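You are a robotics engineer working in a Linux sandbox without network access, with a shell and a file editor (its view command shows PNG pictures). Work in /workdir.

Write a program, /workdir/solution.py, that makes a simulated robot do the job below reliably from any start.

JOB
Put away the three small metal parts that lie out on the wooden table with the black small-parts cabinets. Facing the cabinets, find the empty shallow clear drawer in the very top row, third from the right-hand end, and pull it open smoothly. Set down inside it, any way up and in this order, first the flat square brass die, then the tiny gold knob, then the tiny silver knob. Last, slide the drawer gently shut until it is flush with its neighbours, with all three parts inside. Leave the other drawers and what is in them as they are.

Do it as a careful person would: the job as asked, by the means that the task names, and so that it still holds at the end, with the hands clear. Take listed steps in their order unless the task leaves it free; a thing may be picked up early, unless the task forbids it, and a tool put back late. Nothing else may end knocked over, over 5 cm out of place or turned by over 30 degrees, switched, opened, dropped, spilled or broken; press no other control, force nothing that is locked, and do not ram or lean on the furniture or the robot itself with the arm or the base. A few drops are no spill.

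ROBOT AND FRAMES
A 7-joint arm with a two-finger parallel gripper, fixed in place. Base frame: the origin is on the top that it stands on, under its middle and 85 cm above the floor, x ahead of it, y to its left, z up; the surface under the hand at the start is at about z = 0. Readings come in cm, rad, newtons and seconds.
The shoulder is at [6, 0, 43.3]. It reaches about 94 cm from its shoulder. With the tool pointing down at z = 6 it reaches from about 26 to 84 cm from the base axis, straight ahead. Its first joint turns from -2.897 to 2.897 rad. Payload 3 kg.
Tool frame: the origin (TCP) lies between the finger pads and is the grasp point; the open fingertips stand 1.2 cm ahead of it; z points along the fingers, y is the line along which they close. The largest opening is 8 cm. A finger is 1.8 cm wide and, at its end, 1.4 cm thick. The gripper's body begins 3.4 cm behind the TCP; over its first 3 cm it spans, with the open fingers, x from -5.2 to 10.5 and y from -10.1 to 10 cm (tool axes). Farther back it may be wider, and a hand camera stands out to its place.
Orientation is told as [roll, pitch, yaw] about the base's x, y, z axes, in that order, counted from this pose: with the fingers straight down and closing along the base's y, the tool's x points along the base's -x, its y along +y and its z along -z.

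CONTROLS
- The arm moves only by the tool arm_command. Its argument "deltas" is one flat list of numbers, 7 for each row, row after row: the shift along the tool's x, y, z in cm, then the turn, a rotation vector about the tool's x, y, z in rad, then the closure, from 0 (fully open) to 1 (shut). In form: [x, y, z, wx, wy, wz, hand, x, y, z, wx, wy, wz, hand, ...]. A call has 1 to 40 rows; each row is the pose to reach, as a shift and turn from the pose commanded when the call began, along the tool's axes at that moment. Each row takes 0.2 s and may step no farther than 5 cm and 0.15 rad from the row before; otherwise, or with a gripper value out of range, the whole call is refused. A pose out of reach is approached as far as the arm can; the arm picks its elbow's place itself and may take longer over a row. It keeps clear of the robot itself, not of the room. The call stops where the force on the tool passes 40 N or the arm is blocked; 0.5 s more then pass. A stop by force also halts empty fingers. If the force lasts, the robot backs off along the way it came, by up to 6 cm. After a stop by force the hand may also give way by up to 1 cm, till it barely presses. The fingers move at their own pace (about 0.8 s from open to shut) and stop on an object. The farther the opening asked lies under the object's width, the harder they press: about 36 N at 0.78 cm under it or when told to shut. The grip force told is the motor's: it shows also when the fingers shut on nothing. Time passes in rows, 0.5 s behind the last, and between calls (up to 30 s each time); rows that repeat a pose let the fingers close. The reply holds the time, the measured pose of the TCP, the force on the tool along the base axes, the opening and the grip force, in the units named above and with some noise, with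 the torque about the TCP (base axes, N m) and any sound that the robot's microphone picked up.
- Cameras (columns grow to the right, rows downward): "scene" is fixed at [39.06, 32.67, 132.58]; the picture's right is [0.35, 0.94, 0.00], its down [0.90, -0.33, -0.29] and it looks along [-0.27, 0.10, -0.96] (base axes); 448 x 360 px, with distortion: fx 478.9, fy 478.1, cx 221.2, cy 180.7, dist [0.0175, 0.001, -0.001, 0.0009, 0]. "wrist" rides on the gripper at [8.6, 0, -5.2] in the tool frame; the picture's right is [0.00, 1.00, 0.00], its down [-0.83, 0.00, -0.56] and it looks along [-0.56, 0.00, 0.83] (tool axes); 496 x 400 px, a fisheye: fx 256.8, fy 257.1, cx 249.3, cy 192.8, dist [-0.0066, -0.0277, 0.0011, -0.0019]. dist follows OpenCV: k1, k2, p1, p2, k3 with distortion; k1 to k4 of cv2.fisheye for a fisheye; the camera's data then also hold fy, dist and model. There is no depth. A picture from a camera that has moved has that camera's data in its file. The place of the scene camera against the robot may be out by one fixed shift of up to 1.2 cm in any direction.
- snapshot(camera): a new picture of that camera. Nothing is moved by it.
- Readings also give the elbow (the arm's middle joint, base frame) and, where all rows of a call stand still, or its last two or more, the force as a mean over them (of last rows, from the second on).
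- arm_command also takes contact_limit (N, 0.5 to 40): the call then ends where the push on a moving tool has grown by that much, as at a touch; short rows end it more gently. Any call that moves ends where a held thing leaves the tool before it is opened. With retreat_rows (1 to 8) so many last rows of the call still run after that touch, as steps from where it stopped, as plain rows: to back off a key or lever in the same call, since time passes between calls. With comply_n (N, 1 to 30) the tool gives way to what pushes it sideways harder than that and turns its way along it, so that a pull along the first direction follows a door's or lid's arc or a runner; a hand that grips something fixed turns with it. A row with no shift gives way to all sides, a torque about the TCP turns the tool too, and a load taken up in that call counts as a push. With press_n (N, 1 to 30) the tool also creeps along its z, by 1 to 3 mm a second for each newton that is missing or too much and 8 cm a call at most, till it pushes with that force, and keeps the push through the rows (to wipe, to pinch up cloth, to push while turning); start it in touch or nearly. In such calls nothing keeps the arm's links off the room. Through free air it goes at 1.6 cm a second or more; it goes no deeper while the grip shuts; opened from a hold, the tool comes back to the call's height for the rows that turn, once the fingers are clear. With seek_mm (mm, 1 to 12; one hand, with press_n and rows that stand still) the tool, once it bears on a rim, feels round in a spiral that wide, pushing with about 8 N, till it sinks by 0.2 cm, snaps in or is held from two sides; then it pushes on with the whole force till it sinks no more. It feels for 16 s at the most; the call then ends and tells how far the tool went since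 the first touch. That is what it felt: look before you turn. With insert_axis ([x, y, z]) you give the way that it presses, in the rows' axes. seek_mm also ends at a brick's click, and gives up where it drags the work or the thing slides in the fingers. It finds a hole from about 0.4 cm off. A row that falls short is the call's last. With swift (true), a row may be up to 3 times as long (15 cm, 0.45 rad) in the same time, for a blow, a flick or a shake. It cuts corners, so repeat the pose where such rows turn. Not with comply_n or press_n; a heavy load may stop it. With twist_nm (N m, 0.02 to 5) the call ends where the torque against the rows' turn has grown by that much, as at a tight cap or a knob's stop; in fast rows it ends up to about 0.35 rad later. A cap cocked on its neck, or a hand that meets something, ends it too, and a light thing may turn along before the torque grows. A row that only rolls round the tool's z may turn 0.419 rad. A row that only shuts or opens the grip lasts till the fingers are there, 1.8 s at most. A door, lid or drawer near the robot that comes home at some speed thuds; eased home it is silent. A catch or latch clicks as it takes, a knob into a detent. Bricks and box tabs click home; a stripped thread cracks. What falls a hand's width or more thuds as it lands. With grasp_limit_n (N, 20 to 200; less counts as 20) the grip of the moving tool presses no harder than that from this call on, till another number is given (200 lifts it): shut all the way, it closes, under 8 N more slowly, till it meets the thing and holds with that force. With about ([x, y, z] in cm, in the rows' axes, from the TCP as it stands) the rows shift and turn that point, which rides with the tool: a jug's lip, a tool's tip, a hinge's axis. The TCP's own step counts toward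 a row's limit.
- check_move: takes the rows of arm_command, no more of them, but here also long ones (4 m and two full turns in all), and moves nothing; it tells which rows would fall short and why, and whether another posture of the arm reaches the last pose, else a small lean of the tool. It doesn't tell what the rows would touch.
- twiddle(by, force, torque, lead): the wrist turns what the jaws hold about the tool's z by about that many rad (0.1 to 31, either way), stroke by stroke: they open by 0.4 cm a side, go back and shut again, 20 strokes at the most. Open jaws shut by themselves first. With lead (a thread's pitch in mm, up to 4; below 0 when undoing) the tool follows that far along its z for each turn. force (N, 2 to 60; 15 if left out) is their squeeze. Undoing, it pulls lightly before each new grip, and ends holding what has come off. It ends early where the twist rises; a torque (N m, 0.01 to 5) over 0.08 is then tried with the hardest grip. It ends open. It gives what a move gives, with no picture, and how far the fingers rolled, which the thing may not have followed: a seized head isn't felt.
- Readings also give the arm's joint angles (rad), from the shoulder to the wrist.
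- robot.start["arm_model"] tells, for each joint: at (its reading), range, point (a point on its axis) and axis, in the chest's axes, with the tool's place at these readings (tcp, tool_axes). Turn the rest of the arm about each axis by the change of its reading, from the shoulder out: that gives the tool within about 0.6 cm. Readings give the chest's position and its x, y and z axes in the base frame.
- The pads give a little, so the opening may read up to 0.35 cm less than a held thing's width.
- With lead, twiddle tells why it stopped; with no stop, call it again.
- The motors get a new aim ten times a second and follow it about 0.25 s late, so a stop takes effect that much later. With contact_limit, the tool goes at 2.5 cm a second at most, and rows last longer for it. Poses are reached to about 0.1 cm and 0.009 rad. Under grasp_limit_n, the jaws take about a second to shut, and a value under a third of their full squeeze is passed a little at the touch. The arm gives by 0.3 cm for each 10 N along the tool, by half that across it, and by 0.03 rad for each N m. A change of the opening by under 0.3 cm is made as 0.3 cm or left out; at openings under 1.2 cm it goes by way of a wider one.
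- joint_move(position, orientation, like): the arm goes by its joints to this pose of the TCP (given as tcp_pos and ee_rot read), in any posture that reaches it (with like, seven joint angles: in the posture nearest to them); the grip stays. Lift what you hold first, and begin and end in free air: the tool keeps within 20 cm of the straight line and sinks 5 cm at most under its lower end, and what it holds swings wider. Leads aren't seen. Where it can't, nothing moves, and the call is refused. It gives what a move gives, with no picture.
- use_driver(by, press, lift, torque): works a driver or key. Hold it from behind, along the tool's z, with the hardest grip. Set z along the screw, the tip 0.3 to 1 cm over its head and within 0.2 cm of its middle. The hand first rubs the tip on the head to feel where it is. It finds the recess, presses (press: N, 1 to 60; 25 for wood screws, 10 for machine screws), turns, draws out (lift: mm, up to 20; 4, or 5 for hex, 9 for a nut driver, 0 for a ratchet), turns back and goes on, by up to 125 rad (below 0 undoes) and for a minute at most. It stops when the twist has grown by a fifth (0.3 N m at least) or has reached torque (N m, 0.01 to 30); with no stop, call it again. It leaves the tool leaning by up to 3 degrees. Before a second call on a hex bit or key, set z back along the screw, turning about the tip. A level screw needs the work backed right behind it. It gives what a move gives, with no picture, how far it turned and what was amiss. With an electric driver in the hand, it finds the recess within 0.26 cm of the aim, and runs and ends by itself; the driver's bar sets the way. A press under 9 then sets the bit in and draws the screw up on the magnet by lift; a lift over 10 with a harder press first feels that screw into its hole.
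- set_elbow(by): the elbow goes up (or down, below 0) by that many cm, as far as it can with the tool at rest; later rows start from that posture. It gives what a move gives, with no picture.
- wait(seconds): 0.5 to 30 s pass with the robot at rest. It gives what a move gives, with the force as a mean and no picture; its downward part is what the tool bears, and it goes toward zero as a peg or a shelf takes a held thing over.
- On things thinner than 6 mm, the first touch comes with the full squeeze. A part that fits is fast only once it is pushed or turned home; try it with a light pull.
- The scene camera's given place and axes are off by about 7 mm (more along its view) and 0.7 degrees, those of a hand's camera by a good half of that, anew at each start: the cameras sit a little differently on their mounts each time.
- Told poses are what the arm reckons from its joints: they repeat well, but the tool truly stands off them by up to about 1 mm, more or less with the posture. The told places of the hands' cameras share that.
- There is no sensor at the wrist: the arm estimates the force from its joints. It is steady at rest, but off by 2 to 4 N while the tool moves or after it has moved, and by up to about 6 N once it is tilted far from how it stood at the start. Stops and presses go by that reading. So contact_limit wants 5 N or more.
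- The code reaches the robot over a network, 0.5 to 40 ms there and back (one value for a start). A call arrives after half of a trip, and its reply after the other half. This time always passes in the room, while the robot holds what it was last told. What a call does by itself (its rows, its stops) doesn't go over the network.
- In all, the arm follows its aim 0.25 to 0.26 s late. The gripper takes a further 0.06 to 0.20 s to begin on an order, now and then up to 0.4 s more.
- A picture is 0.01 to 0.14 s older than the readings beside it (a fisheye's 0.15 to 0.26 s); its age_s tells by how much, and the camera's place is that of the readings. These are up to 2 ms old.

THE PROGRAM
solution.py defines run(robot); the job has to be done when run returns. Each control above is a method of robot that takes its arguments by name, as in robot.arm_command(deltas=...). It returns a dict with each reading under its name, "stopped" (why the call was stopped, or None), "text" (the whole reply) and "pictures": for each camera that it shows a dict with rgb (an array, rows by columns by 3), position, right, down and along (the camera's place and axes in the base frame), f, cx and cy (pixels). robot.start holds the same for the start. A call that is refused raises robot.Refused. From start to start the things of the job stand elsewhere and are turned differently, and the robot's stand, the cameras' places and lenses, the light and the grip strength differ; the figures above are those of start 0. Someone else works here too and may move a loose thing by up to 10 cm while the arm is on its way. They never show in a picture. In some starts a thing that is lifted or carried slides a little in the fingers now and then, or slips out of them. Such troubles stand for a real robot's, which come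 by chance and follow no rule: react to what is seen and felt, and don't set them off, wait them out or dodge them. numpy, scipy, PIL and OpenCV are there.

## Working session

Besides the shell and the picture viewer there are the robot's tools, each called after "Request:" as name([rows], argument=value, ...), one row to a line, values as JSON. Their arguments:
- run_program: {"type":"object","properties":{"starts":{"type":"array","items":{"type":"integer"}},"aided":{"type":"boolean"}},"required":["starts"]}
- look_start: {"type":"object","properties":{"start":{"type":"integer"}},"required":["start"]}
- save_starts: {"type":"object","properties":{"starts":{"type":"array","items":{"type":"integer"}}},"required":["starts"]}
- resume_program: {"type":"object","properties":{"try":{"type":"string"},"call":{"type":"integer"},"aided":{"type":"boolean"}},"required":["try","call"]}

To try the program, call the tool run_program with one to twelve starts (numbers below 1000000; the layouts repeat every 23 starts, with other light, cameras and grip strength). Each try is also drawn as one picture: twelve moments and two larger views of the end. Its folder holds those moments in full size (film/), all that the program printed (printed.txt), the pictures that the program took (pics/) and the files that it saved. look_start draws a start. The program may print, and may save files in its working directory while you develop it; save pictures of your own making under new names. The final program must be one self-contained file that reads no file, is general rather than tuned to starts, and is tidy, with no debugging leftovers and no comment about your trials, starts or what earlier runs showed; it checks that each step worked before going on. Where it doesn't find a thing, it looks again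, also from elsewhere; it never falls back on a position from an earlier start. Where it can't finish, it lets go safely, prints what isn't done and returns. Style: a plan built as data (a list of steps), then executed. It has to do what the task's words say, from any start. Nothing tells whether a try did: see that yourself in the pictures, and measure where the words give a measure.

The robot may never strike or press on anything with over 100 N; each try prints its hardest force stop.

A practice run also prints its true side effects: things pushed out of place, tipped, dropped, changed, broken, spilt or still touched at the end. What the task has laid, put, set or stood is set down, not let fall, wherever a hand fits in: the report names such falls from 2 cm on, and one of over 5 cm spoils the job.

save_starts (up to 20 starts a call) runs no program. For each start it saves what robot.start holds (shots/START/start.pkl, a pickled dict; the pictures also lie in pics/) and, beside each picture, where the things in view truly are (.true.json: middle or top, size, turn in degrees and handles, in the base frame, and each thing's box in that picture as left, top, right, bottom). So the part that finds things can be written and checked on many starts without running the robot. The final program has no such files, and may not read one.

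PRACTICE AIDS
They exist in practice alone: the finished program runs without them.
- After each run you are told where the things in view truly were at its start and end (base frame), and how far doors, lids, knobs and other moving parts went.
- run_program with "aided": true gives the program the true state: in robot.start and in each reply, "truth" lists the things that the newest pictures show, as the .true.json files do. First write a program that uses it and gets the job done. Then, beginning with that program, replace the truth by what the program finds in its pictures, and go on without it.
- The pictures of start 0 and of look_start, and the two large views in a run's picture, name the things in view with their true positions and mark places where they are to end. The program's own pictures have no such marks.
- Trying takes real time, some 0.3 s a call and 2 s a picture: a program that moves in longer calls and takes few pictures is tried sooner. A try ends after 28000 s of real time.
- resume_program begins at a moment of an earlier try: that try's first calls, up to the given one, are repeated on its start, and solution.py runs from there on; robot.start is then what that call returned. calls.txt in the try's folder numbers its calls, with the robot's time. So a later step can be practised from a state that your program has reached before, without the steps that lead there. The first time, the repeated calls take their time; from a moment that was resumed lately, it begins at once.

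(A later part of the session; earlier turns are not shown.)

```bash
cd /workdir && cat src/a_head.py src/b_arm.py src/c_plan.py
```

```text
"""Put the brass die, the gold knob and the silver knob away in the empty top drawer.

Lengths are in cm. The cabinet frame has its origin on the table under the middle of the
drawer's front, X to the right of someone facing the cabinets, Y into them and Z up.
"""
import collections
import itertools

import cv2
import numpy as np
from scipy import ndimage
from scipy.optimize import least_squares, minimize
from scipy.sparse.csgraph import dijkstra
from scipy.spatial.transform import Rotation


class Trouble(Exception):
    """A step that could not be done."""


# ---------------------------------------------------------------- geometry

RIGHT, INWARD, UP = np.eye(3)
TOOL_DOWN = np.diag([-1.0, 1.0, -1.0])


def unit(v):
    v = np.asarray(v, float)
    return v / np.linalg.norm(v, axis=-1, keepdims=True)


def turn(rotvec):
    return Rotation.from_rotvec(rotvec).as_matrix()


def rotvec_of(matrices):
    flat = Rotation.from_matrix(matrices.reshape(-1, 3, 3)).as_rotvec()
    return flat.reshape(matrices.shape[:-1])


def tool_axes(heading, tilt, skew=0.0):
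    """Tool axes for fingers that lean by `tilt` from straight down toward `heading` (degrees).

    The hand camera is on the side of `heading`. `skew` then swings the fingers about the tool's x.
    """
    h, t, s = np.radians([heading, tilt, skew])
    return turn([0, 0, h + np.pi]) @ turn([0, t, 0]) @ TOOL_DOWN @ turn([s, 0, 0])


def box_distance(points, low, high):
    d = np.maximum(low - points, points - high)
    return np.linalg.norm(np.maximum(d, 0), axis=-1) + np.minimum(d.max(-1), 0)


def box_entry(origin, rays, low, high):
    """Distance along each ray to the box (inf for a miss) and the axis of the face it meets."""
    with np.errstate(divide="ignore", invalid="ignore"):
        a, b = (low - origin) / rays, (high - origin) / rays
    near = np.minimum(a, b)
    enter, leave = near.max(-1), np.maximum(a, b).min(-1)
    return np.where((enter < leave) & (enter > 0), enter, np.inf), near.argmax(-1)


class Frame:
    """An upright frame: its origin on the table and its turn about the vertical."""

    def __init__(self, x, y, yaw):
        self.pose = np.array([x, y, yaw], float)
        self.origin = np.array([x, y, 0.0])
        self.axes = turn([0, 0, yaw])
        self.heading = np.degrees(yaw)

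    def to_base(self, points):
        return np.asarray(points, float) @ self.axes.T + self.origin

    def to_local(self, points):
        return (np.asarray(points, float) - self.origin) @ self.axes

    def poses(self, moves):
        """Base-frame tool poses for (position, tool axes) given in this frame."""
        return [(self.to_base(position), self.axes @ axes) for position, axes in moves]

    def shifted(self, offset):
        return Frame(*self.to_base(offset)[:2], self.pose[2])


# ---------------------------------------------------------------- the furniture (cabinet frame)

CABINET_TOP = 60.05
CABINETS = np.array([[[-15.0, 0, 0], [25.0, 15.5, CABINET_TOP]],
                     [[-60.0, 0, 0], [-20.0, 15.5, CABINET_TOP]]])
TABLE = np.array([[-68.0, -43.0, -5.0], [31.8, 17.0, 0.0]])
SURROUNDINGS = np.array([[[-200, 16.0, -90], [200, 60, 250]],      # wall
                         [[34.0, -32, -90], [90, 20, 20]],         # machine beside the table
                         [[-200, -200, -90], [-76, 20, 250]]])     # shelving
BAR_DEPTH = 0.27
UPRIGHT_BARS = (-4.85, 4.85, 14.55)
LEVEL_BARS = (52.4, 45.05, 37.8, 30.0, 22.2, 14.85, 7.5)
COLUMNS = (-9.7, 0.0, 9.7, 19.4)
ROWS = (56.2, 48.9, 41.6, 34.3, 26.2, 18.9, 11.6, 4.3)
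TAB_HEIGHT, TAB_WIDTH, TAB_LENGTH = 56.5, 5.57, 1.6
DRAWER_FLOOR, DRAWER_RIM, DRAWER_HALF_WIDTH = 53.2, 59.2, 4.15
DRAWER_TRAVEL = 12.25


# ---------------------------------------------------------------- the arm (base frame)

JOINT_AXES = np.array([[0, 0, 1.0], [0, 1, 0]] * 4)[:7]
JOINT_POINTS = np.array([[6, 0, 43.3], [6, 0, 43.3], [6, 0, 74.9], [14.25, 0, 74.9],
                         [6, 0, 113.3], [6, 0, 113.3], [-2.8, 0, 113.3]])
HOME_TCP = np.array([-2.8, 0, 133.99])
JOINT_LOW = np.array([-2.862, -1.728, -2.862, 0.105, -2.862, -0.576, -3.648])
JOINT_HIGH = np.array([2.862, 1.728, 2.862, 3.037, 2.862, 3.124, 2.077])
PLATE = np.array([[-21.0, -13.5, 7.0], [14.4, 21.3, 10.0]])
POSTS = ((0, 0, 11, 0, 7), (6, 0, 8.6, 10, 24), (-16, 16.3, 3.5, 10, 200))  # x, y, radius, foot, top

# Link, centre (with all joints at zero) and radius of the balls that cover the arm and the hand.
BALLS = np.array([
    (0, 6, 0, 27, 6.5), (0, 6, -3, 35, 6.5), (0, 6, -7.5, 43.3, 6.3),
    (1, 6, 0, 43.3, 6.5), (1, 6, 7.5, 43.3, 6.3), (1, 6, 3.5, 52, 6.5), (1, 6, 0, 60, 6.3),
    (2, 6, 0, 66, 6.3), (2, 10, 3, 71, 6.5), (2, 14.25, 5.8, 74.9, 6.3),
    (3, 14.25, -5.8, 74.9, 6.3), (3, 14.25, 0, 74.9, 6), (3, 10, -3, 79, 6.5), (3, 6, 0, 84, 6.3),
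    (4, 6, 0, 90, 6.3), (4, 6, 3, 95, 5.5), (4, 6, 8, 100, 3.8), (4, 6, 9, 106, 4),
    (4, 6, 8.3, 113.3, 5.3), (4, 6, 4, 113.3, 5.2),
    (5, 6, -0.5, 113.3, 5.2), (5, 1.6, 0, 113.3, 5.5), (5, -2.8, 0, 109.5, 5.2), (5, -2.8, 0, 115, 5),
    (6, -2.8, 0, 119.5, 4.8)]
    + [(6, *(HOME_TCP + (x, y, z)), r) for x, y, z, r in (
        (0, -8, -6, 3.2), (0, -4, -6, 3.2), (0, 0, -6, 3.2), (0, 4, -6, 3.2), (0, 8, -6, 3.2),
        (0, -7, -11, 4), (0, 0, -9.5, 3.8), (0, 7, -9, 3.5), (-3.8, 0, -6.2, 2.7),
        (9.3, 0, -6.3, 2.4), (5.5, 0, -8.5, 2.2), (0, -4.7, -0.6, 2.1), (0, 4.7, -0.6, 2.1), (0, 0, 0, 2.5))])
BALL_LINK = BALLS[:, 0].astype(int)
BALL_RADIUS = BALLS[:, 4]
ARM_BALLS = np.arange(len(BALLS)) < 25


def stand_distance(points):
    """Distance to the robot's stand: its plate, the pedestal, the arm's foot and the mast."""
    x, y, z = np.moveaxis(points, -1, 0)
    return np.min([box_distance(points, *PLATE)]
                  + [np.max([np.hypot(x - px, y - py) - radius, foot - z, z - top], 0)
                     for px, py, radius, foot, top in POSTS], 0)


def link_poses(q):
    """Rotation and shift of each link, for any stack of postures."""
    q = np.asarray(q, float)
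    shape = q.shape[:-1]
    rot, shift = np.broadcast_to(np.eye(3), shape + (3, 3)), np.zeros(shape + (3,))
    rots, shifts = [], []
    for i, point in enumerate(JOINT_POINTS):
        a, b, k = (2, 0, 1) if i % 2 else (0, 1, 2)
        joint = np.zeros(shape + (3, 3))
        joint[..., a, a] = joint[..., b, b] = np.cos(q[..., i])
        joint[..., b, a] = np.sin(q[..., i])
        joint[..., a, b] = -joint[..., b, a]
        joint[..., k, k] = 1
        turned = rot @ joint
        rot, shift = turned, shift + rot @ point - turned @ point
        rots.append(rot)
        shifts.append(shift)
    return np.stack(rots, -3), np.stack(shifts, -2)


def tool_pose(q):
    rots, shifts = link_poses(q)
    return rots[..., 6, :, :] @ HOME_TCP + shifts[..., 6, :], rots[..., 6, :, :]


def ball_centres(q):
    rots, shifts = link_poses(q)
    return (rots[..., BALL_LINK, :, :] @ BALLS[:, 1:4, None])[..., 0] + shifts[..., BALL_LINK, :]


def solve_postures(position, axes, seeds, rounds=40, margin=0.03):
    """Least-change joint angles for a tool pose from each seed, and which of them reach it."""
    q = np.array(seeds, float).reshape(-1, 7)
    low, high = JOINT_LOW + margin, JOINT_HIGH - margin
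    for done in range(rounds + 1):
        rots, shifts = link_poses(q)
        tcp = rots[:, 6] @ HOME_TCP + shifts[:, 6]
        miss = np.hstack([(position - tcp) / 25, rotvec_of(axes @ rots[:, 6].transpose(0, 2, 1))])
        error = np.linalg.norm(miss, axis=1)
        if done == rounds or error.max() < 2e-4:
            break
        axis = (rots @ JOINT_AXES[..., None])[..., 0]
        point = (rots @ JOINT_POINTS[..., None])[..., 0] + shifts
        jacobian = np.concatenate([np.cross(axis, tcp[:, None] - point) / 25, axis], 2)
        free = np.ones_like(q)
        for _ in range(2):
            j = jacobian * free[..., None]
            step = (j @ np.linalg.solve(j.transpose(0, 2, 1) @ j + 2e-3 * np.eye(6), miss[..., None]))[..., 0]
            free = free * ~(((q <= low) & (step < 0)) | ((q >= high) & (step > 0)))
        step *= np.minimum(1, 0.5 / (abs(step).max(1, keepdims=True) + 1e-9))
        q = np.clip(q + step, low, high)
    return q, error < 2e-3


# ---------------------------------------------------------------- planning

JOINT_WEIGHT = np.array([1.5, 1.5, 1.2, 1.2, 0.7, 0.7, 0.5])
LINK_GAP = BALL_LINK[None] - BALL_LINK[:, None]
SELF_PAIRS = np.nonzero((LINK_GAP >= 4) | ((BALL_LINK[:, None] == 4) & (BALL_RADIUS < 2.45)[None]))


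class Planner:
    """Finds postures and joint-space routes that keep the arm off the room and off itself."""

    def __init__(self, cabinet, parts):
        self.cabinet = cabinet
        self.parts = parts
        self.drawer_out = False
        self.carrying = False
        self.margin = 4.0
        self.rng = np.random.default_rng(1)

    def boxes(self, parts_anywhere):
        boxes = [*CABINETS, *SURROUNDINGS, TABLE + [[0, 0, 0], [0, 0, 2.3 * parts_anywhere]]]
        boxes += [self.cabinet.to_local(part.centre) + [[-2] * 3, [2] * 3] for part in self.parts.values()]
        if self.drawer_out:
            boxes.append([[-4.6, -DRAWER_TRAVEL - 2, DRAWER_FLOOR - 0.6], [4.6, 0, DRAWER_RIM + 0.3]])
        return np.array(boxes)

    def gaps(self, q, with_hand=True):
        """For each posture, the gaps from each ball to each obstacle and to the other balls."""
        centres = ball_centres(q)
        boxes = self.boxes(with_hand)
        to_boxes = box_distance(self.cabinet.to_local(centres)[:, :, None], boxes[:, 0], boxes[:, 1])
        outer = np.dstack([to_boxes, np.where(BALL_LINK > 2, stand_distance(centres), np.inf)]) - BALL_RADIUS[:, None]
        a, b = SELF_PAIRS
        own = np.linalg.norm(centres[:, a] - centres[:, b], axis=2) - BALL_RADIUS[a] - BALL_RADIUS[b]
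        if not with_hand:
            outer, own = outer[:, ARM_BALLS], own[:, ARM_BALLS[b]]
        return np.hstack([*outer.transpose(2, 0, 1), own + max(self.margin - 2, 0)])

    def clearance(self, q, with_hand=True):
        return self.gaps(q, with_hand).min(1)

    def room(self, q):
        """The gaps to keep on a journey; a carried part also has to stay over the table."""
        if not self.carrying:
            return self.gaps(q)
        tcp = self.cabinet.to_local(tool_pose(q)[0])[:, :2]
        return np.c_[self.gaps(q), -0.4 * box_distance(tcp, TABLE[0, :2], TABLE[1, :2])]

    def postures(self, poses, now, hand_gap=0.5):
        """Postures at the first pose from which the arm can glide through the others, as (cost, q)."""
        seeds = np.vstack([now, now + self.rng.normal(0, 0.5, (15, 7)),
                           self.rng.uniform(JOINT_LOW, JOINT_HIGH, (32, 7))])
        first, ok = solve_postures(*poses[0], seeds, margin=0.25)
        if ok.sum() < 4:
            first, ok = solve_postures(*poses[0], np.vstack([first, seeds]), margin=0.1)
        first = first[ok]
        first = first[self.clearance(first) > hand_gap]
        return self.ranked(first, poses, now) if len(first) else []

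    def ranked(self, first, poses, now):
        """Those of the postures from which the arm can glide through the poses, cheapest first."""
        q, gap, worst_step = first, self.clearance(first, False), np.zeros(len(first))
        slack = np.minimum(q - JOINT_LOW, JOINT_HIGH - q).min(1)
        for begin, end in zip(poses, poses[1:]):
            for pose in poses_between(begin, end, 2.0, 0.12):
                following, ok = solve_postures(*pose, q, rounds=8)
                worst_step = np.maximum(worst_step, abs(following - q).max(1))
                q = following
                gap = np.where(ok, np.minimum(gap, self.clearance(q, False)), -1)
                slack = np.minimum(slack, np.minimum(q - JOINT_LOW, JOINT_HIGH - q).min(1))
        swivel = abs(np.sin(first[:, 1]) * np.sin(first[:, 2]))  # the arm does not keep to an elbow far aside
        cost = (0.35 * np.linalg.norm((first - now) * JOINT_WEIGHT, axis=1) + 2 * worst_step
                + 4 * np.maximum(swivel - 0.4, 0) + 0.4 * np.maximum(4 - gap, 0) + 6 * np.maximum(0.25 - slack, 0))
        good = (gap > 0.5) & (slack > 0.05) & (worst_step < 0.35)
        return sorted(zip(cost[good], first[good]), key=lambda item: item[0])

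    def route(self, start, goal):
        """Postures to pass on the way to the goal, or None. A gap's margin tapers toward an end where it is tight."""
        ends = np.array([start, goal])
        gaps = self.room(ends)
        end_gaps = np.maximum(gaps.min(1, keepdims=True), np.minimum(gaps, gaps / 2)) - 0.3

        def safe(q):
            away = np.linalg.norm((q[:, None] - ends) * JOINT_WEIGHT, axis=2, keepdims=True)
            return (self.room(q) >= np.minimum(self.margin, (end_gaps + 4 * away).min(1))).all(1)

        def passable(a, b):
            return safe(np.linspace(a, b, int(np.linalg.norm((b - a) * JOINT_WEIGHT) / 0.05) + 2)).all()

        if passable(start, goal):
            return [goal]
        for spread in (0.25, 0.5, 0.9):
            nodes = start + self.rng.random((600, 1)) * (goal - start) + self.rng.normal(0, spread, (600, 7))
            nodes = np.clip(nodes, JOINT_LOW + 0.15, JOINT_HIGH - 0.15)
            nodes = np.vstack([ends, nodes[safe(nodes)][:120]])
            length = np.linalg.norm((nodes[:, None] - nodes) * JOINT_WEIGHT, axis=2)
            length = length ** 1.3 + 0.3
            known = set()
            for _ in range(250):
                total, before = dijkstra(length, indices=0, return_predecessors=True)
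                if np.isinf(total[1]):
                    break
                path = [1]
                while path[0]:
                    path.insert(0, before[path[0]])
                for a, b in zip(path, path[1:]):
                    if (a, b) not in known and not passable(nodes[a], nodes[b]):
                        length[a, b] = length[b, a] = np.inf
                        break
                    known.add((a, b))
                else:
                    route = [start]
                    while len(path) > 1:
                        far = next(i for i in range(len(path) - 1, 0, -1)
                                   if i == 1 or passable(route[-1], nodes[path[i]]))
                        path = path[far:]
                        route.append(nodes[path[0]])
                    return route[1:]
        return None


def poses_between(begin, end, step, angle):
    (p0, r0), (p1, r1) = begin, end
    rotvec = rotvec_of(r0.T @ r1)
    count = int(max(np.linalg.norm(p1 - p0) / step, np.linalg.norm(rotvec) / angle)) + 1
    return [(p0 + t * (p1 - p0), r0 @ turn(t * rotvec)) for t in np.arange(1, count + 1) / count]


# ---------------------------------------------------------------- moving

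class Arm:
    """The robot's controls in terms of base-frame poses, with the latest readings."""

    def __init__(self, robot):
        self.robot = robot
        self.planner = None
        self.note(robot.start)
        self.closure = float(np.clip(1 - self.width / 8, 0, 1))

    def note(self, reply):
        self.position = np.array(reply["tcp_pos"], float)
        self.axes = Rotation.from_euler("xyz", reply["ee_rot"]).as_matrix() @ TOOL_DOWN
        self.q = np.array(reply["joint angles"], float)
        self.width = reply["width"]
        self.force = np.array(reply["ft_force"], float)
        self.stopped = reply.get("stopped")

    def rest(self, seconds=0.5):
        self.note(self.robot.wait(seconds=seconds))

    def dropped(self):
        """Whether the fingers have been told to grip and have shut on nothing."""
        if self.closure == 1 and self.stopped:
            self.rest(1.0)
        return self.closure == 1 and self.width < 0.4

    def stands_at(self, position, axes):
        return np.linalg.norm(self.position - position) < 0.7 and np.linalg.norm(rotvec_of(self.axes.T @ axes)) < 0.03

    def snapshot(self, camera="wrist"):
        self.rest()
        return self.robot.snapshot(camera=camera)["pictures"][camera]

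    def glide(self, position, axes=None, speed=6.0, eased=False, **options):
        """Move the tool in a straight line at `speed` cm/s. Tells whether it arrived."""
        axes = self.axes if axes is None else axes
        shift, rotvec = (position - self.position) @ self.axes, rotvec_of(self.axes.T @ axes)
        rows = max(np.linalg.norm(shift) / (0.2 * speed), np.linalg.norm(rotvec) / 0.07) * (1.5 if eased else 1)
        count = min(int(rows) + 1, 40)
        share = np.arange(1, count + 1) / count
        if eased:
            share = share ** 2 * (3 - 2 * share)
        deltas = np.c_[share[:, None] * np.r_[shift, rotvec], np.full(count, self.closure)]
        before = self.q  # DEBUG
        self.note(self.robot.arm_command(deltas=deltas.ravel().tolist(), **options))
        swing = self.q - solve_postures(self.position, self.axes, before, margin=0)[0][0]  # DEBUG
        if abs(swing).max() > 0.15: print("swing", swing, self.position)  # DEBUG
        return not self.stopped and np.linalg.norm(self.position - position) < 0.4

    def has_room(self, poses):
        """Whether the arm would pass these poses with a little room to spare from the robot's own stand.

        The controller keeps the hand off the stand, and on the very limit it swings the elbow far out to do so.
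        """
        nudges = 0.5 * np.vstack([np.eye(3), -np.eye(3)])
        rows = [[*(position + shift - self.position) @ self.axes, *rotvec_of(self.axes.T @ axes), self.closure]
                for position, axes in poses for nudge in nudges for shift in (0, nudge)]
        return "robot's body" not in self.robot.check_move(deltas=np.ravel(rows).tolist())["text"]

    def set_fingers(self, opening, **options):
        self.closure = float(np.clip(1 - opening / 8, 0, 1))
        self.note(self.robot.arm_command(deltas=([0.0] * 6 + [self.closure]) * 2, **options))

    def hop(self, q):
        position, axes = tool_pose(q)
        angles = Rotation.from_matrix(axes @ TOOL_DOWN).as_euler("xyz")
        try:
            self.note(self.robot.joint_move(position=position.tolist(), orientation=angles.tolist(),
                                            like=q.tolist()))
        except self.robot.Refused as why:
            print("refused", why)  # DEBUG
            return False
        if abs(self.q - q).max() > 0.1: print("mismatch", q, self.q - q)  # DEBUG
        open("hops.txt", "a").write(" ".join(str(round(v, 3)) for v in (*q, *self.q)) + "\n")  # DEBUG
        return not self.stopped and abs(self.q - q).max() < 0.15

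    def travel(self, goal):
        """Go to a posture through free air, in short joint moves. Tells whether it arrived."""
        self.planner.carrying = self.closure == 1
        for _ in range(3):
            route = self.planner.route(self.q, goal)
            if route is None:
                return False
            hops = [q for a, b in zip([self.q] + route, route)
                    for q in np.linspace(a, b, int(abs((b - a) * JOINT_WEIGHT).max() / 0.8) + 2)[1:]]
            for q in hops:
                arrived = self.hop(q)
                if self.dropped():
                    return False
                if not arrived:
                    break
            else:
                return True
        return False

    def take_up(self, options, hand_gap=0.5):
        """Go to the first pose of the cheapest feasible option, each being (cost, poses, tag).

        Returns that option's poses and tag, or None if none can be reached.
        """
        choices = []
        for extra, poses, tag in sorted(options, key=lambda option: option[0]):
            if choices and extra + 0.5 > choices[0][0]:
                break
            choices += [(extra + cost, q, poses, tag)
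                        for cost, q in self.planner.postures(poses, self.q, hand_gap)[:3]]
            choices.sort(key=lambda choice: choice[0])
        for _, q, poses, tag in choices[:6]:
            arrived = self.travel(q)
            if self.dropped():
                break
            if arrived or self.stands_at(*poses[0]) and self.planner.ranked(self.q[None], poses, self.q):
                return poses, tag
        return None
```

```bash
cd /workdir && cat src/d_cam.py src/f_parts.py; cat dev/show.py dev/t10.py dev/mk.sh dev/odd.sh
```

```text
# ---------------------------------------------------------------- cameras

class Picture:
    """A picture with the camera that took it. `mount` corrects the camera's told place and axes."""

    def __init__(self, data, mount=np.zeros(6)):
        self.data = data
        self.rgb = data["rgb"]
        told = np.array([data["right"], data["down"], data["along"]], float)
        self.position = np.array(data["position"], float) + mount[:3] @ told
        self.axes = turn(mount[3:]) @ told
        self.focal = np.array([data["f"], data.get("fy", data["f"])])
        self.centre = np.array([data["cx"], data["cy"]])
        self.dist = np.array(data.get("dist", np.zeros(5)), float)
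        self.fisheye = data.get("model") == "fisheye"

    def bend(self, angle):
        k, a = self.dist, angle * angle
        return 1 + a * (k[0] + a * (k[1] + a * (k[2] + a * k[3])))

    def project(self, points):
        p = (np.asarray(points, float) - self.position) @ self.axes.T
        if self.fisheye:
            r = np.hypot(p[..., 0], p[..., 1]) + 1e-9
            angle = np.minimum(np.arctan2(r, p[..., 2]), 1.45)
            flat = p[..., :2] * (angle * self.bend(angle) / r)[..., None]
        else:
            x, y = np.moveaxis(np.clip(p[..., :2] / np.maximum(p[..., 2:], 1e-3), -1.5, 1.5), -1, 0)
            k1, k2, p1, p2, k3 = self.dist
            r = x * x + y * y
            g = 1 + r * (k1 + r * (k2 + r * k3))
            flat = np.stack([x * g + 2 * p1 * x * y + p2 * (r + 2 * x * x),
                             y * g + p1 * (r + 2 * y * y) + 2 * p2 * x * y], -1)
        return flat * self.focal + self.centre

    def rays(self, pixels):
        flat = (np.asarray(pixels, float) - self.centre) / self.focal
        if self.fisheye:
            r = np.linalg.norm(flat, axis=-1, keepdims=True) + 1e-9
            angle = r
            for _ in range(10):
                angle = r / self.bend(angle)
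            return np.concatenate([flat * np.sin(angle) / r, np.cos(angle)], -1) @ self.axes
        flat = cv2.undistortPoints(flat.reshape(-1, 1, 2), np.eye(3), self.dist).reshape(flat.shape)
        return unit(np.concatenate([flat, np.ones(flat.shape[:-1] + (1,))], -1)) @ self.axes

    def at_height(self, pixels, z):
        rays = self.rays(pixels)
        return self.position + rays * (z - self.position[2]) / np.minimum(rays[..., 2:], -1e-3)

    def sample(self, image, points):
        """Values of an image of this picture's size where a grid of points shows in it."""
        pixels = self.project(points).astype(np.float32)
        return cv2.remap(image, pixels[..., 0], pixels[..., 1], cv2.INTER_LINEAR)

    def shows(self, pixels):
        """Whether pixels lie in the picture, clear of the fisheye's rim and of the open hand."""
        x, y = pixels[..., 0], pixels[..., 1]
        height, width = self.rgb.shape[:2]
        inside = (x > 3) & (y > 3) & (x < width - 4) & (y < height - 4)
        if not self.fisheye:
            return inside
        side = abs(x - self.centre[0])
        y = y - self.centre[1]
        return inside & (np.hypot(side, y) < 245) & (y < 150 - side ** 2 / 1100) & ((y < 45) | (side < 65))

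    def past_robot(self, points, q):
        """Whether the lines of sight to points miss the arm and its stand."""
        rays, distance = unit(points - self.position), np.linalg.norm(points - self.position, axis=1)
        keep = ARM_BALLS if self.fisheye else slice(None)
        offset = ball_centres(q)[keep] - self.position
        along = rays @ offset.T
        arm = (along > 0) & ((offset ** 2).sum(1) - along ** 2 < (BALL_RADIUS[keep] + 1) ** 2)
        free = ~(arm & (along < distance[:, None])).any(1)
        posts = [np.array([[x - r, y - r, foot], [x + r, y + r, top]]) for x, y, r, foot, top in POSTS[1:]]
        for box in [PLATE + [[-0.4], [0.4]]] + posts:
            free &= box_entry(self.position, rays, *box)[0] > distance
        return free


HAND_CAMERA = np.array([8.6, -0.1, -5.2])
HAND_CAMERA_AXES = np.array([[0, 1, 0], [-0.829, 0, -0.559], [-0.559, 0, 0.829]])


def viewpoint(eye, target, upward):
    """The tool pose that puts the hand camera at `eye`, facing `target`, with `upward` at the top."""
    along = unit(target - eye)
    right = unit(np.cross(along, upward))
    axes = np.array([right, np.cross(along, right), along]).T @ unit(HAND_CAMERA_AXES)
    return eye - axes @ HAND_CAMERA, axes


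# ---------------------------------------------------------------- finding the parts

DIE_HALF, DIE_THICKNESS = 2.0, 1.2
KNOB_RADIUS, BALL_HEIGHT = 0.75, 1.45
YELLOWNESS = {"die": 1, "gold": 1, "silver": -1}
LEAST_SCORE = {"die": 0.5, "gold": 0.5, "silver": 0.35}
LEAST_EDGE_SCORE = 0.66     # for the die on its edge, which any strip of shade resembles

# `centre` is the middle of the die or of a knob's ball. `angle` is the direction of a level
# side of the die, the direction of a lying knob's foot, or None for a standing knob. `score` tells
# how well that outline fits in `view`.
Part = collections.namedtuple("Part", "kind centre angle score view")


def on_edge(part):
    return part.kind == "die" and part.centre[2] > DIE_THICKNESS


def apart(part, other):
    return np.linalg.norm(part.centre - other.centre)


def doubts_about(part, doubted):
    return sum(np.linalg.norm((part.centre - place)[:2]) < 1.4 for place in doubted)


def foot_of(knob):
    return -UP if knob.angle is None else turn(np.radians(knob.angle) * UP)[:, 0]


def circle(count):
    angles = np.arange(count) * 2 * np.pi / count
    return np.c_[np.cos(angles), np.sin(angles)]


def disc(centre, normal, radius):
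    first = unit(np.cross(normal, (0.3, 0.5, 0.1)))
    return centre + radius * circle(20) @ np.array([first, np.cross(normal, first)])


def solids(part, eye):
    """Point sets whose outlines together make the outline of the part as seen from `eye`."""
    if part.kind == "die":
        sides = (DIE_HALF, DIE_THICKNESS / 2, DIE_HALF) if on_edge(part) else (DIE_HALF, DIE_HALF, DIE_THICKNESS / 2)
        corners = np.array(list(itertools.product((-1, 1), repeat=3))) * sides
        return [part.centre + corners @ turn(np.radians(part.angle) * UP).T]
    foot = foot_of(part)
    return [disc(part.centre, unit(part.centre - eye), KNOB_RADIUS),
            np.vstack([disc(part.centre + depth * foot, foot, radius) for depth, radius in ((1.45, 0.72), (0.8, 0.32))])]


def read_pixels(image, pixels):
    flat = pixels.reshape(-1, pixels.shape[-2], 2).astype(np.float32)
    values = [cv2.remap(image, part[..., 0], part[..., 1], cv2.INTER_LINEAR, borderMode=cv2.BORDER_REPLICATE)
              for part in np.array_split(flat, len(flat) // 30000 + 1)]
    return np.concatenate(values).reshape(pixels.shape[:-1] + image.shape[2:])


class TableView:
    """A hand picture of the table, in terms of how each pixel differs from the wood.

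    `looks` holds two channels: yellowness beyond that of equally bright wood, and brightness.
    """

    def __init__(self, picture, q, cabinet):
        self.picture, self.q, self.cabinet = picture, q, cabinet
        rgb = cv2.GaussianBlur(picture.rgb.astype(np.float32), (0, 0), 0.7)
        light = rgb[..., :2].mean(2)
        yellow = (light - rgb[..., 2]) / (light + 12)
        pixels = np.indices(light.shape[::-1]).T[::2, ::2]
        table = self.sees(picture.at_height(pixels.reshape(-1, 2), 0.0)).reshape(pixels.shape[:2])
        self.table = cv2.resize(table.astype(np.float32), light.shape[::-1])
        x, y = pixels[table].T
        tint = np.median(yellow)
        if len(x) > 200:
            wood = np.c_[light[y, x], yellow[y, x]][yellow[y, x] > 0.6 * np.percentile(yellow[y, x], 70)]
            curve = [np.median(group, 0) for group in np.array_split(wood[wood[:, 0].argsort()], 8)]
            tint = np.interp(light, *np.transpose(curve))
        self.looks = np.dstack([(yellow - tint) / 0.25, np.log(light + 12) / 0.9]).astype(np.float32)

    def on_table(self, points):
        inside = box_distance(self.cabinet.to_local(points)[..., :2], TABLE[0, :2], TABLE[1, :2] * (1, 0)) < -0.3
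        return inside & (np.hypot(points[..., 0], points[..., 1]) > POSTS[0][2])

    def sees(self, points):
        """Whether points are in plain view, with the table behind them."""
        eye = self.picture.position
        behind = eye + (points - eye) * eye[2] / (eye[2] - points[:, 2:])
        seen = self.on_table(behind) & self.picture.shows(self.picture.project(points))
        seen[seen] = self.picture.past_robot(points[seen], self.q)
        return seen

    def standing_out(self, kind, centres):
        """How much a patch at each centre differs, as that part would, from nearly all of a ring around it."""
        if kind == "die":
            inner, outer = (self.picture.project(centres[:, None] + np.c_[ring, np.zeros(len(ring))])
                            for ring in (np.vstack([1.5 * circle(5), 0.6 * circle(7)]), 3.9 * circle(12)))
        else:
            pixels = self.picture.project(centres)[:, None]
            scale = self.picture.focal[0] / np.linalg.norm(centres - self.picture.position, axis=1)[:, None, None]
            inner = pixels + scale * np.vstack([0.5 * circle(8), 0.25 * circle(4)])
            outer = pixels + scale * 1.9 * circle(12)
        patch = np.median(read_pixels(self.looks, inner), 1)[:, None]
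        yellow, light = np.moveaxis(patch - read_pixels(cv2.blur(self.looks, (3, 3)), outer), -1, 0)
        sign = YELLOWNESS[kind]
        contrast = np.maximum(sign * yellow, 0) + 0.5 * abs(light) * (sign * patch[..., 0] > 0.15)
        backed = read_pixels(self.table, outer) > 0.5
        lowest = np.sort(np.where(backed, contrast, 9), 1)
        return np.where(backed.sum(1) > 8, lowest[:, 1:4].mean(1), lowest[:, :3].mean(1) * (backed.sum(1) > 4))

    def bare(self, points):
        """Whether the table is bare wood at all of these points that are in view."""
        points = points[self.sees(points)]
        return not len(points) or self.picture.sample(self.looks, points[None])[0, :, 0].min() > -0.25

    def golden(self, centre):
        """Whether a ball's brightest third is yellow. That of the silver knob, or of its shadow, is not."""
        scale = self.picture.focal[0] / np.linalg.norm(centre - self.picture.position)
        rings = np.vstack([0.15 * circle(4), 0.35 * circle(10), 0.55 * circle(16)])
        yellow, light = read_pixels(self.looks, self.picture.project(centre) + scale * rings).T
        return np.median(yellow[light.argsort()[-10:]]) > 0.35

    def matched(self, part, reach):
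        """The part shifted by up to `reach` to where its outline has the most contrast."""
        picture = self.picture
        scale = picture.focal[0] / np.linalg.norm(part.centre - picture.position)
        hulls = [cv2.convexHull(picture.project(solid).astype(np.float32))[:, 0]
                 for solid in solids(part, picture.position)]
        inner, outer = [], []
        for hull in hulls:
            loop = np.vstack([hull, hull[:1]])
            run = np.r_[0, np.linalg.norm(np.diff(loop, axis=0), axis=1).cumsum()]
            marks = np.linspace(0, run[-1], 36 if part.kind == "die" else 24, endpoint=False)
            before, after = (np.transpose([np.interp((marks + d) % run[-1], run, side) for side in loop.T])
                             for d in (-0.5, 0.5))
            outward = unit(after - before) @ [[0, -1], [1, 0]] * (1.2 + 0.05 * scale)
            for point, step in zip((before + after) / 2, outward):
                if all(cv2.pointPolygonTest(other, (point + step).tolist(), True) < -1 for other in hulls):
                    inner.append(point - step)
                    outer.append(point + step)
        offsets = np.linspace(-reach, reach, 25) * scale
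        shifts = np.stack(np.meshgrid(offsets, offsets), -1).reshape(-1, 1, 2)
        step = read_pixels(self.looks, inner + shifts) - read_pixels(self.looks, outer + shifts)
        yellow = YELLOWNESS[part.kind] * step[..., 0]
        score = np.tanh(np.maximum(yellow, -0.3 * yellow) + 0.8 * abs(step[..., 1])).mean(1)
        pixel = picture.project(part.centre) + shifts[score.argmax(), 0]
        return part._replace(centre=picture.at_height(pixel, part.centre[2]), score=score.max())

    def support(self, part):
        """A fitted pose's score, put right for what the view favours.

        From above, a bare ball fits a lying knob's outline nearly as well as the whole knob does. On the other
        hand, a lying knob can be made to fit a standing one that is seen from low down or from its foot's side.
        """
        if part.kind == "die" or part.angle is None:
            return part.score
        sight = unit(self.picture.position - part.centre)
        feet_apart = np.interp(np.linalg.norm(np.cross(foot_of(part) + UP, sight)), (0.75, 0.95), (0, 1))
        return part.score - 0.08 + 0.15 * feet_apart * np.interp(sight[2], (0.75, 0.8), (0, 1))

    def fit(self, kind, near, witnesses, tumbled):
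        """The exact pose of a part that shows near a point. Other views help to tell how a `tumbled` one lies."""
        def overall_support(part):
            checks = [(view, 0.005 * np.linalg.norm(view.picture.position - near))
                      for view in witnesses if tumbled and view is not self]
            return self.support(part) + sum(view.support(view.matched(part, slack)) for view, slack in checks)

        if kind == "die":
            guesses = [(DIE_THICKNESS / 2, angle) for angle in range(0, 90, 6)]
            guesses += [(DIE_HALF, angle) for angle in range(0, 180, 9) if tumbled]
        else:
            guesses = [(BALL_HEIGHT, None)] + [(KNOB_RADIUS, angle) for angle in range(0, 360, 20) if tumbled]
        pixel = self.picture.project(near)
        parts = [Part(kind, self.picture.at_height(pixel, z), angle, 0, self) for z, angle in guesses]
        parts = [self.matched(self.matched(part, 2.0 if kind == "die" else 1.5), 0.15) for part in parts]
        best = max(parts, key=overall_support)
        angles = [None] if best.angle is None else best.angle + np.arange(-5, 6) * (1 if kind == "die" else 3)
        return max((self.matched(best._replace(angle=angle), 0.25) for angle in angles), key=lambda part: part.score)


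def sightings(views, kind):
    """The likeliest places of a part on the table, as (strength, point), over all views that show them."""
    height, step = (1.0, 0.5) if kind == "die" else (BALL_HEIGHT, 0.3)
    xs, ys = np.arange(TABLE[0, 0], TABLE[1, 0], step), np.arange(TABLE[0, 1], -1, step)
    grid = views[0].cabinet.to_base(np.stack(np.meshgrid(xs, ys, [height]), -1).reshape(-1, 3))
    total, weight = np.zeros((2, len(grid)))
    for view in views:
        distance = np.linalg.norm(grid - view.picture.position, axis=1)
        seen = distance < 60
        seen[seen] = view.sees(grid[seen])
        if seen.any():
            score = np.zeros(len(grid))
            score[seen] = view.standing_out(kind, grid[seen])
            share = seen * np.minimum(2, (35 / distance) ** 2)
            total += share * np.minimum(ndimage.maximum_filter(score.reshape(len(ys), -1), 3).ravel(), 1.5)
            weight += share
    strength = ndimage.uniform_filter((total / (weight + 0.3)).reshape(len(ys), -1), 3).ravel()
    found = []
    for _ in range(5):
        best = strength.argmax()
        found.append((strength[best], grid[best]))
        strength = strength * (np.linalg.norm(grid - grid[best], axis=1) > 2.5)
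    return found


def spot(views, kind, least, ignored, doubted, tumbled, earlier):
    """The best-supported pose of a part in these views, leaving out the (point, radius) in `ignored`.

    Each point in `doubted` counts against its place. An `earlier` sighting counts in favour of its place,
    and its view serves as a second witness.
    """
    def free(point):
        return all(np.linalg.norm((point - place)[:2]) > radius for place, radius in ignored)

    best = None
    for strength, point in sightings(views, kind):
        showing = [view for view in views if view.sees(point[None])[0]]
        if 1.5 * strength < least or not showing or not free(point):
            continue
        known = earlier is not None and np.linalg.norm((earlier.centre - point)[:2]) < 1.6
        witnesses = [earlier.view] if known else showing[:3]
        part = max((view.fit(kind, point, witnesses, tumbled) for view in showing), key=lambda part: part.score)
        quality = strength * part.score * (1.5 if known else 0.5 ** doubts_about(part, doubted))
        if (part.score > (LEAST_EDGE_SCORE if on_edge(part) else LEAST_SCORE[kind]) and quality > least
                and free(part.centre) and (kind != "gold" or part.view.golden(part.centre))):
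            least, best = quality, part
    return best


def drawer_floor(picture, cabinet):
    """The floor of the open drawer as an image with pixels of 1 mm."""
    grid = np.stack(np.meshgrid(np.arange(-4, 4, 0.1), np.arange(-DRAWER_TRAVEL, -0.5, 0.1), [DRAWER_FLOOR + 0.9]), -1)
    rgb = cv2.GaussianBlur(picture.rgb.astype(np.float32), (0, 0), 1.0)
    return picture.sample(rgb, cabinet.to_base(grid[:, :, 0]))


def changed_area(before, after):
    """The area (cm2) of the largest patch in which two images of the drawer's floor clearly differ."""
    after = after * np.median((before + 10) / (after + 10), (0, 1)).astype(np.float32)
    near = np.ones((3, 3), np.uint8)
    excess = np.maximum(after - cv2.dilate(before, near), cv2.erode(before, near) - after).max(2)
    changed = ndimage.binary_opening(excess > 0.12 * np.median(before) + 2, iterations=1)
    labels, _ = ndimage.label(ndimage.binary_dilation(changed, iterations=3))
    return 0.01 * np.bincount(labels[changed], minlength=1).max()
import sys; sys.path.insert(0,'/workdir/dev')
from lib import *
run=sys.argv[1]; S=pickle.load(open(f'/workdir/runs/{run}/shots.pkl','rb'))
idx=eval(sys.argv[2]) if len(sys.argv)>2 else range(len(S))
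L=[]
for i in idx:
    im=S[i][0]['rgb'].copy(); cv2.putText(im,str(i%len(S)),(5,20),0,0.7,(255,255,0),2); L.append(im)
save('/tmp/s.png',sheet(L,int(sys.argv[3]) if len(sys.argv)>3 else 3)); print(len(S))
from lib import *
import re
def load(run):
    S=pickle.load(open(f'/workdir/runs/{run}/shots.pkl','rb')); T=open(f'/workdir/runs/{run}/log.txt').read().split('\n')
    m=[l for l in T if l.startswith('refit')][0]; a,b=[np.array(x.split(),float) for x in re.findall(r'\[([^\]]*)\]',m)]
    F=Frame(*a)
    try: F=Frame(a[0],a[1],true_frame(int(run.split('start')[1])%23).pose[2])
    except Exception as e: pass
    mount=locate_exactly(F,[s[0] for s in S[:5]],np.zeros(6))
    return S,T,mount[0],mount[1]
if __name__=='__main__':
  for run,kind,idx,pt in (('039_start158','gold',[15,16,17,18,19,20,26,27,28,29,33],(10.2,10.1,1.45)),('039_start181','gold',[10,17,26,29],(7.6,9.9,1.45)),('039_start140','silver',[5,16,24,25,27,28,29],(9,11.7,1.45))):
    S,T,F,m=load(run)
    for i in idx:
        v=TableView(Picture(S[i][0],m),S[i][1],F); px=v.picture.project(np.array(pt))
        f=lambda z,a: v.matched(v.matched(Part(kind,v.picture.at_height(px,z),a,0,v),1.5),0.15)
        st=f(1.45,None); ly=max((f(.75,a) for a in range(0,360,20)),key=lambda p:p.score)
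        print(run[-3:],i,'elev %.2f'%unit(v.picture.position-np.array(pt))[2],'stand %.2f'%st.score,st.centre[:2],'lie %.2f'%ly.score,ly.centre[:2],ly.angle)
#!/bin/bash
# debug build: prints go to log.txt
cd /workdir
( cat src/*.py; cat dev/dbg.py ) > solution.py
python3 -m py_compile solution.py
#!/bin/bash
# only what is out of the ordinary
for r in "$@"; do for d in /workdir/runs/$r*; do echo == $(basename $d) $(grep -c ^close $d/log.txt) looks, changed $(grep "^changed [0-9]" $d/log.txt | cut -d' ' -f2 | cut -c1-5 | tr '\n' ' ')
/workdir/dev/short.sh $(basename $d) | grep "^dropped\|^swing\|^rake\|^Could\|^Not\|^close.*None$\|faintly\|^allowed\|^ !\|^grip 0\|^grip.*stopped\|^refused\|thud\|^found [2-9]" | grep -v "left the tool"; done; done
```

```bash
cd /workdir && for s in 163 204; do echo == $s; grep -n -E "  at|rake |close|found" runs/044_start$s/log.txt | cut -c1-220 | head -50; done
```

```text
== 163
3:found 1 Part(kind='silver', centre=array([ 9.08, 11.35,  1.45]), angle=None, score=np.float32(0.68274456), view=)
5:close Grasp(heading=np.int64(150), tilt=33, skew=0, reach=0.5) Part(kind='die', centre=array([26.05, -0.43,  0.6 ]), angle=np.int64(59), score=np.float32(0.92083114), view=)
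10:found 1 Part(kind='die', centre=array([38.14,  5.85,  0.6 ]), angle=np.int64(45), score=np.float32(0.8406142), view=)
11:close Grasp(heading=np.int64(135), tilt=50, skew=0, reach=0.5) Part(kind='die', centre=array([38.2 ,  5.87,  0.6 ]), angle=np.int64(45), score=np.float32(0.8649075), view=)
16:found 1 Part(kind='die', centre=array([38.37,  5.75,  2.  ]), angle=np.int64(-1), score=np.float32(0.7926109), view=)
17:close Grasp(heading=np.int64(269), tilt=0, skew=0, reach=2.3499999999999996) Part(kind='die', centre=array([38.39,  5.71,  2.  ]), angle=np.int64(0), score=np.float32(0.68294066), view=)
21:  at [11.9  11.43  4.52] [11.85 11.35  4.54] [ 3.1 -2.7  0.5]
22:  at [11.62 11.33  3.84] [11.7  11.35  3.65] [ 0.9 -0.3  9.5]
23:  at [13.86 11.32  3.63] [13.7  11.35  3.65] [1.4 0.5 4.1]
24:  at [13.64 11.34  4.42] [13.7  11.35  4.54] [ 0.6 -1.6  0.2]
25:  at [12.71 11.34  4.5 ] [12.75 11.35  4.54] [ 0.  -0.3 -0.8]
26:  at [12.66 11.34  3.28] [12.6  11.35  3.22] [-0.1 -1.8  1.2]
27:  at [22.73 11.41  3.19] [22.7  11.35  3.22] [ 2.5 -0.2 -0.7]
28:  at [22.66 11.33  5.08] [22.7  11.35  5.04] [ 1.8 -1.9 -1.1]
29:rake [ 9.08 11.35  1.45] None [11.5  11.35  3.65]
31:found 1 Part(kind='die', centre=array([30.35,  9.76,  0.6 ]), angle=np.int64(0), score=np.float32(0.82476914), view=)
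32:found 1 Part(kind='silver', centre=array([10.81, 11.46,  1.45]), angle=None, score=np.float32(0.62674934), view=)
33:close Grasp(heading=np.int64(180), tilt=50, skew=0, reach=0.5) Part(kind='die', centre=array([30.33,  9.73,  0.6 ]), angle=np.int64(0), score=np.float32(0.82958657), view=)
38:found 1 Part(kind='die', centre=array([38.19,  9.81,  2.  ]), angle=np.int64(47), score=np.float32(0.78784907), view=)
39:close Grasp(heading=np.int64(317), tilt=0, skew=0, reach=2.3499999999999996) Part(kind='die', centre=array([38.27,  9.79,  2.  ]), angle=np.int64(45), score=np.float32(0.70539564), view=)
43:  at [13.24 11.48  4.47] [13.28 11.46  4.54] [ 1.8 -0.4 -0.1]
44:  at [13.17 11.42  3.7 ] [13.13 11.46  3.65] [ 1.3  0.  -1.1]
45:  at [15.1  11.46  3.68] [15.13 11.46  3.65] [ 0.  -1.6  1.6]
46:  at [15.04 11.38  4.43] [15.13 11.46  4.54] [ 0.  -0.4  0.7]
47:  at [14.57 11.42  4.54] [14.48 11.46  4.54] [ 3.  -0.7 -1.2]
48:  at [14.26 11.46  3.42] [14.33 11.46  3.22] [1.7 0.4 7.9]
49:  at [24.09 11.44  3.27] [24.13 11.46  3.22] [0.7 1.3 7.8]
50:  at [24.17 11.46  4.95] [24.13 11.46  5.04] [ 0.3 -0.2 -1.2]
51:rake [10.81 11.46  1.45] None [13.13 11.46  3.65]
54:found 1 Part(kind='die', centre=array([30.46,  9.66,  0.6 ]), angle=np.int64(0), score=np.float32(0.86394006), view=)
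55:found 1 Part(kind='silver', centre=array([21.06, 11.58,  0.75]), angle=np.int64(183), score=np.float32(0.7034557), view=)
63:close Grasp(heading=np.int64(180), tilt=33, skew=0, reach=0.5) Part(kind='die', centre=array([30.44,  9.63,  0.6 ]), angle=np.int64(1), score=np.float32(0.8808453), view=)
70:close Grasp(heading=np.float64(220.35835078816746), tilt=0, skew=0, reach=0.5) Part(kind='gold', centre=array([30.97, -2.03,  1.45]), angle=None, score=np.float32(0.76256514), view=)
77:close Grasp(heading=np.int64(183), tilt=48, skew=0, reach=0.5) Part(kind='silver', centre=array([21.22, 11.56,  0.75]), angle=np.int64(177), score=np.float32(0.6562479), view=)
84:refused it found no way there; nothing moved
== 204
3:found 2 Part(kind='gold', centre=array([8.6 , 9.81, 1.45]), angle=None, score=np.float32(0.7885897), view=)
4:found 1 Part(kind='gold', centre=array([8.7 , 9.75, 1.45]), angle=None, score=np.float32(0.7355984), view=)
5:close Grasp(heading=np.int64(224), tilt=50, skew=0, reach=0.5) Part(kind='die', centre=array([29.54, -2.11,  0.6 ]), angle=np.int64(45), score=np.float32(0.8624633), view=)
12:found 1 Part(kind='die', centre=array([41.61,  4.28,  0.6 ]), angle=np.int64(24), score=np.float32(0.9019259), view=)
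13:close Grasp(heading=np.int64(114), tilt=50, skew=0, reach=0.5) Part(kind='die', centre=array([41.62,  4.27,  0.6 ]), angle=np.int64(25), score=np.float32(0.9127613), view=)
19:found 1 Part(kind='die', centre=array([42.4 ,  3.14,  0.6 ]), angle=np.int64(25), score=np.float32(0.9092099), view=)
20:close Grasp(heading=np.int64(115), tilt=50, skew=0, reach=0.5) Part(kind='die', centre=array([42.39,  3.1 ,  0.6 ]), angle=np.int64(24), score=np.float32(0.9157327), view=)
25:found 1 Part(kind='die', centre=array([38.6 ,  2.18,  2.  ]), angle=np.int64(-1), score=np.float32(0.8700289), view=)
26:close Grasp(heading=np.int64(269), tilt=0, skew=0, reach=2.3499999999999996) Part(kind='die', centre=array([38.59,  2.15,  2.  ]), angle=np.int64(1), score=np.float32(0.81252056), view=)
30:  at [11.91 10.97  4.52] [11.97 10.95  4.54] [ 0.5  1.3 -1.2]
31:  at [11.8  10.99  3.76] [11.82 10.95  3.65] [-0.9  0.4  3.3]
32:  at [13.9  10.97  3.57] [13.82 10.95  3.65] [ 0.4  2.9 -3.3]
33:  at [13.82 10.91  4.52] [13.82 10.95  4.54] [ 0.9  1.  -3.3]
34:  at [12.39 10.93  4.54] [12.37 10.95  4.54] [ 0.7  0.5 -0.3]
35:  at [12.12 10.96  3.46] [12.22 10.95  3.22] [1.8 0.7 7.9]
36:  at [22.83 10.99  3.13] [22.82 10.95  3.22] [-1.3  1.3 -2.1]
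37:  at [22.84 10.94  5.05] [22.82 10.95  5.04] [ 1.1  1.  -3.3]
38:rake [8.7  9.75 1.45] None [11.52 10.95  3.65]
40:found 1 Part(kind='die', centre=array([30.46, 10.16,  0.6 ]), angle=np.int64(0), score=np.float32(0.8955643), view=)
41:found 1 Part(kind='gold', centre=array([10.93,  9.9 ,  1.45]), angle=None, score=np.float32(0.56847435), view=)
42:close Grasp(heading=180, tilt=54, skew=0, reach=0.7) Part(kind='gold', centre=array([10.95,  9.98,  1.45]), angle=None, score=np.float32(0.7981981), view=)
44:found 1 Part(kind='gold', centre=array([10.93,  9.9 ,  1.45]), angle=None, score=np.float32(0.74347943), view=)
45:close Grasp(heading=np.int64(180), tilt=50, skew=0, reach=0.5) Part(kind='die', centre=array([30.46, 10.16,  0.6 ]), angle=np.int64(1), score=np.float32(0.8944581), view=)
51:found 1 Part(kind='die', centre=array([38.64, 10.11,  2.  ]), angle=np.int64(-1), score=np.float32(0.8447128), view=)
52:close Grasp(heading=np.int64(269), tilt=0, skew=0, reach=2.3499999999999996) Part(kind='die', centre=array([38.6 , 10.11,  2.  ]), angle=np.int64(0), score=np.float32(0.7518189), view=)
56:  at [13.38  9.86  4.48] [13.4   9.9   4.54] [ 1.9  0.8 -1. ]
57:  at [13.29  9.91  3.7 ] [13.25  9.9   3.65] [-0.3  0.9  0.1]
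58:  at [15.19  9.86  3.71] [15.25  9.9   3.65] [-0.2  2.5  3.1]
59:  at [15.35  9.95  4.5 ] [15.25  9.9   4.54] [-0.3  1.2 -1.8]
60:  at [14.6   9.89  4.51] [14.6   9.9   4.54] [ 1.   0.7 -2.8]
61:  at [14.27  9.91  3.47] [14.45  9.9   3.22] [-1.2 -0.7  8.4]
62:  at [24.27  9.95  3.26] [24.25  9.9   3.22] [-3.3  0.2  8.2]
63:  at [24.37  9.84  4.83] [24.25  9.9   5.04] [ 0.9  2.3 -3.5]
64:rake [10.93  9.9   1.45] None [13.25  9.9   3.65]
66:found 1 Part(kind='die', centre=array([30.66, 10.18,  0.6 ]), angle=np.int64(0), score=np.float32(0.90156436), view=)
67:found 1 Part(kind='gold', centre=array([23.28, 10.63,  0.75]), angle=np.int64(214), score=np.float32(0.66073114), view=)
75:close Grasp(heading=np.int64(180), tilt=33, skew=0, reach=0.5) Part(kind='die', centre=array([30.67, 10.18,  0.6 ]), angle=np.int64(0), score=np.float32(0.8997807), view=)
81:found 1 Part(kind='die', centre=array([34.14, 10.54,  0.6 ]), angle=np.int64(20), score=np.float32(0.89106244), view=)
82:close Grasp(heading=np.int64(200), tilt=33, skew=0, reach=0.5) Part(kind='die', centre=array([34.16, 10.54,  0.6 ]), angle=np.int64(20), score=np.float32(0.8663117), view=)
92:found 1 Part(kind='die', centre=array([48.04,  9.99,  0.6 ]), angle=np.int64(3), score=np.float32(0.8621973), view=)
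94:close Grasp(heading=np.int64(93), tilt=33, skew=0, reach=0.5) Part(kind='die', centre=array([48.06,  9.97,  0.6 ]), angle=np.int64(3), score=np.float32(0.8841184), view=)
102:close Grasp(heading=np.float64(187.88349982135372), tilt=33, skew=0, reach=0.5) Part(kind='gold', centre=array([22.75,  9.85,  1.45]), angle=None, score=np.float32(0.9015397), view=)
110:close Grasp(heading=np.float64(-166.24677650863092), tilt=0, skew=0, reach=0.5) Part(kind='silver', centre=array([54.3 , 11.91,  1.45]), angle=None, score=np.float32(0.72502047), view=)
```

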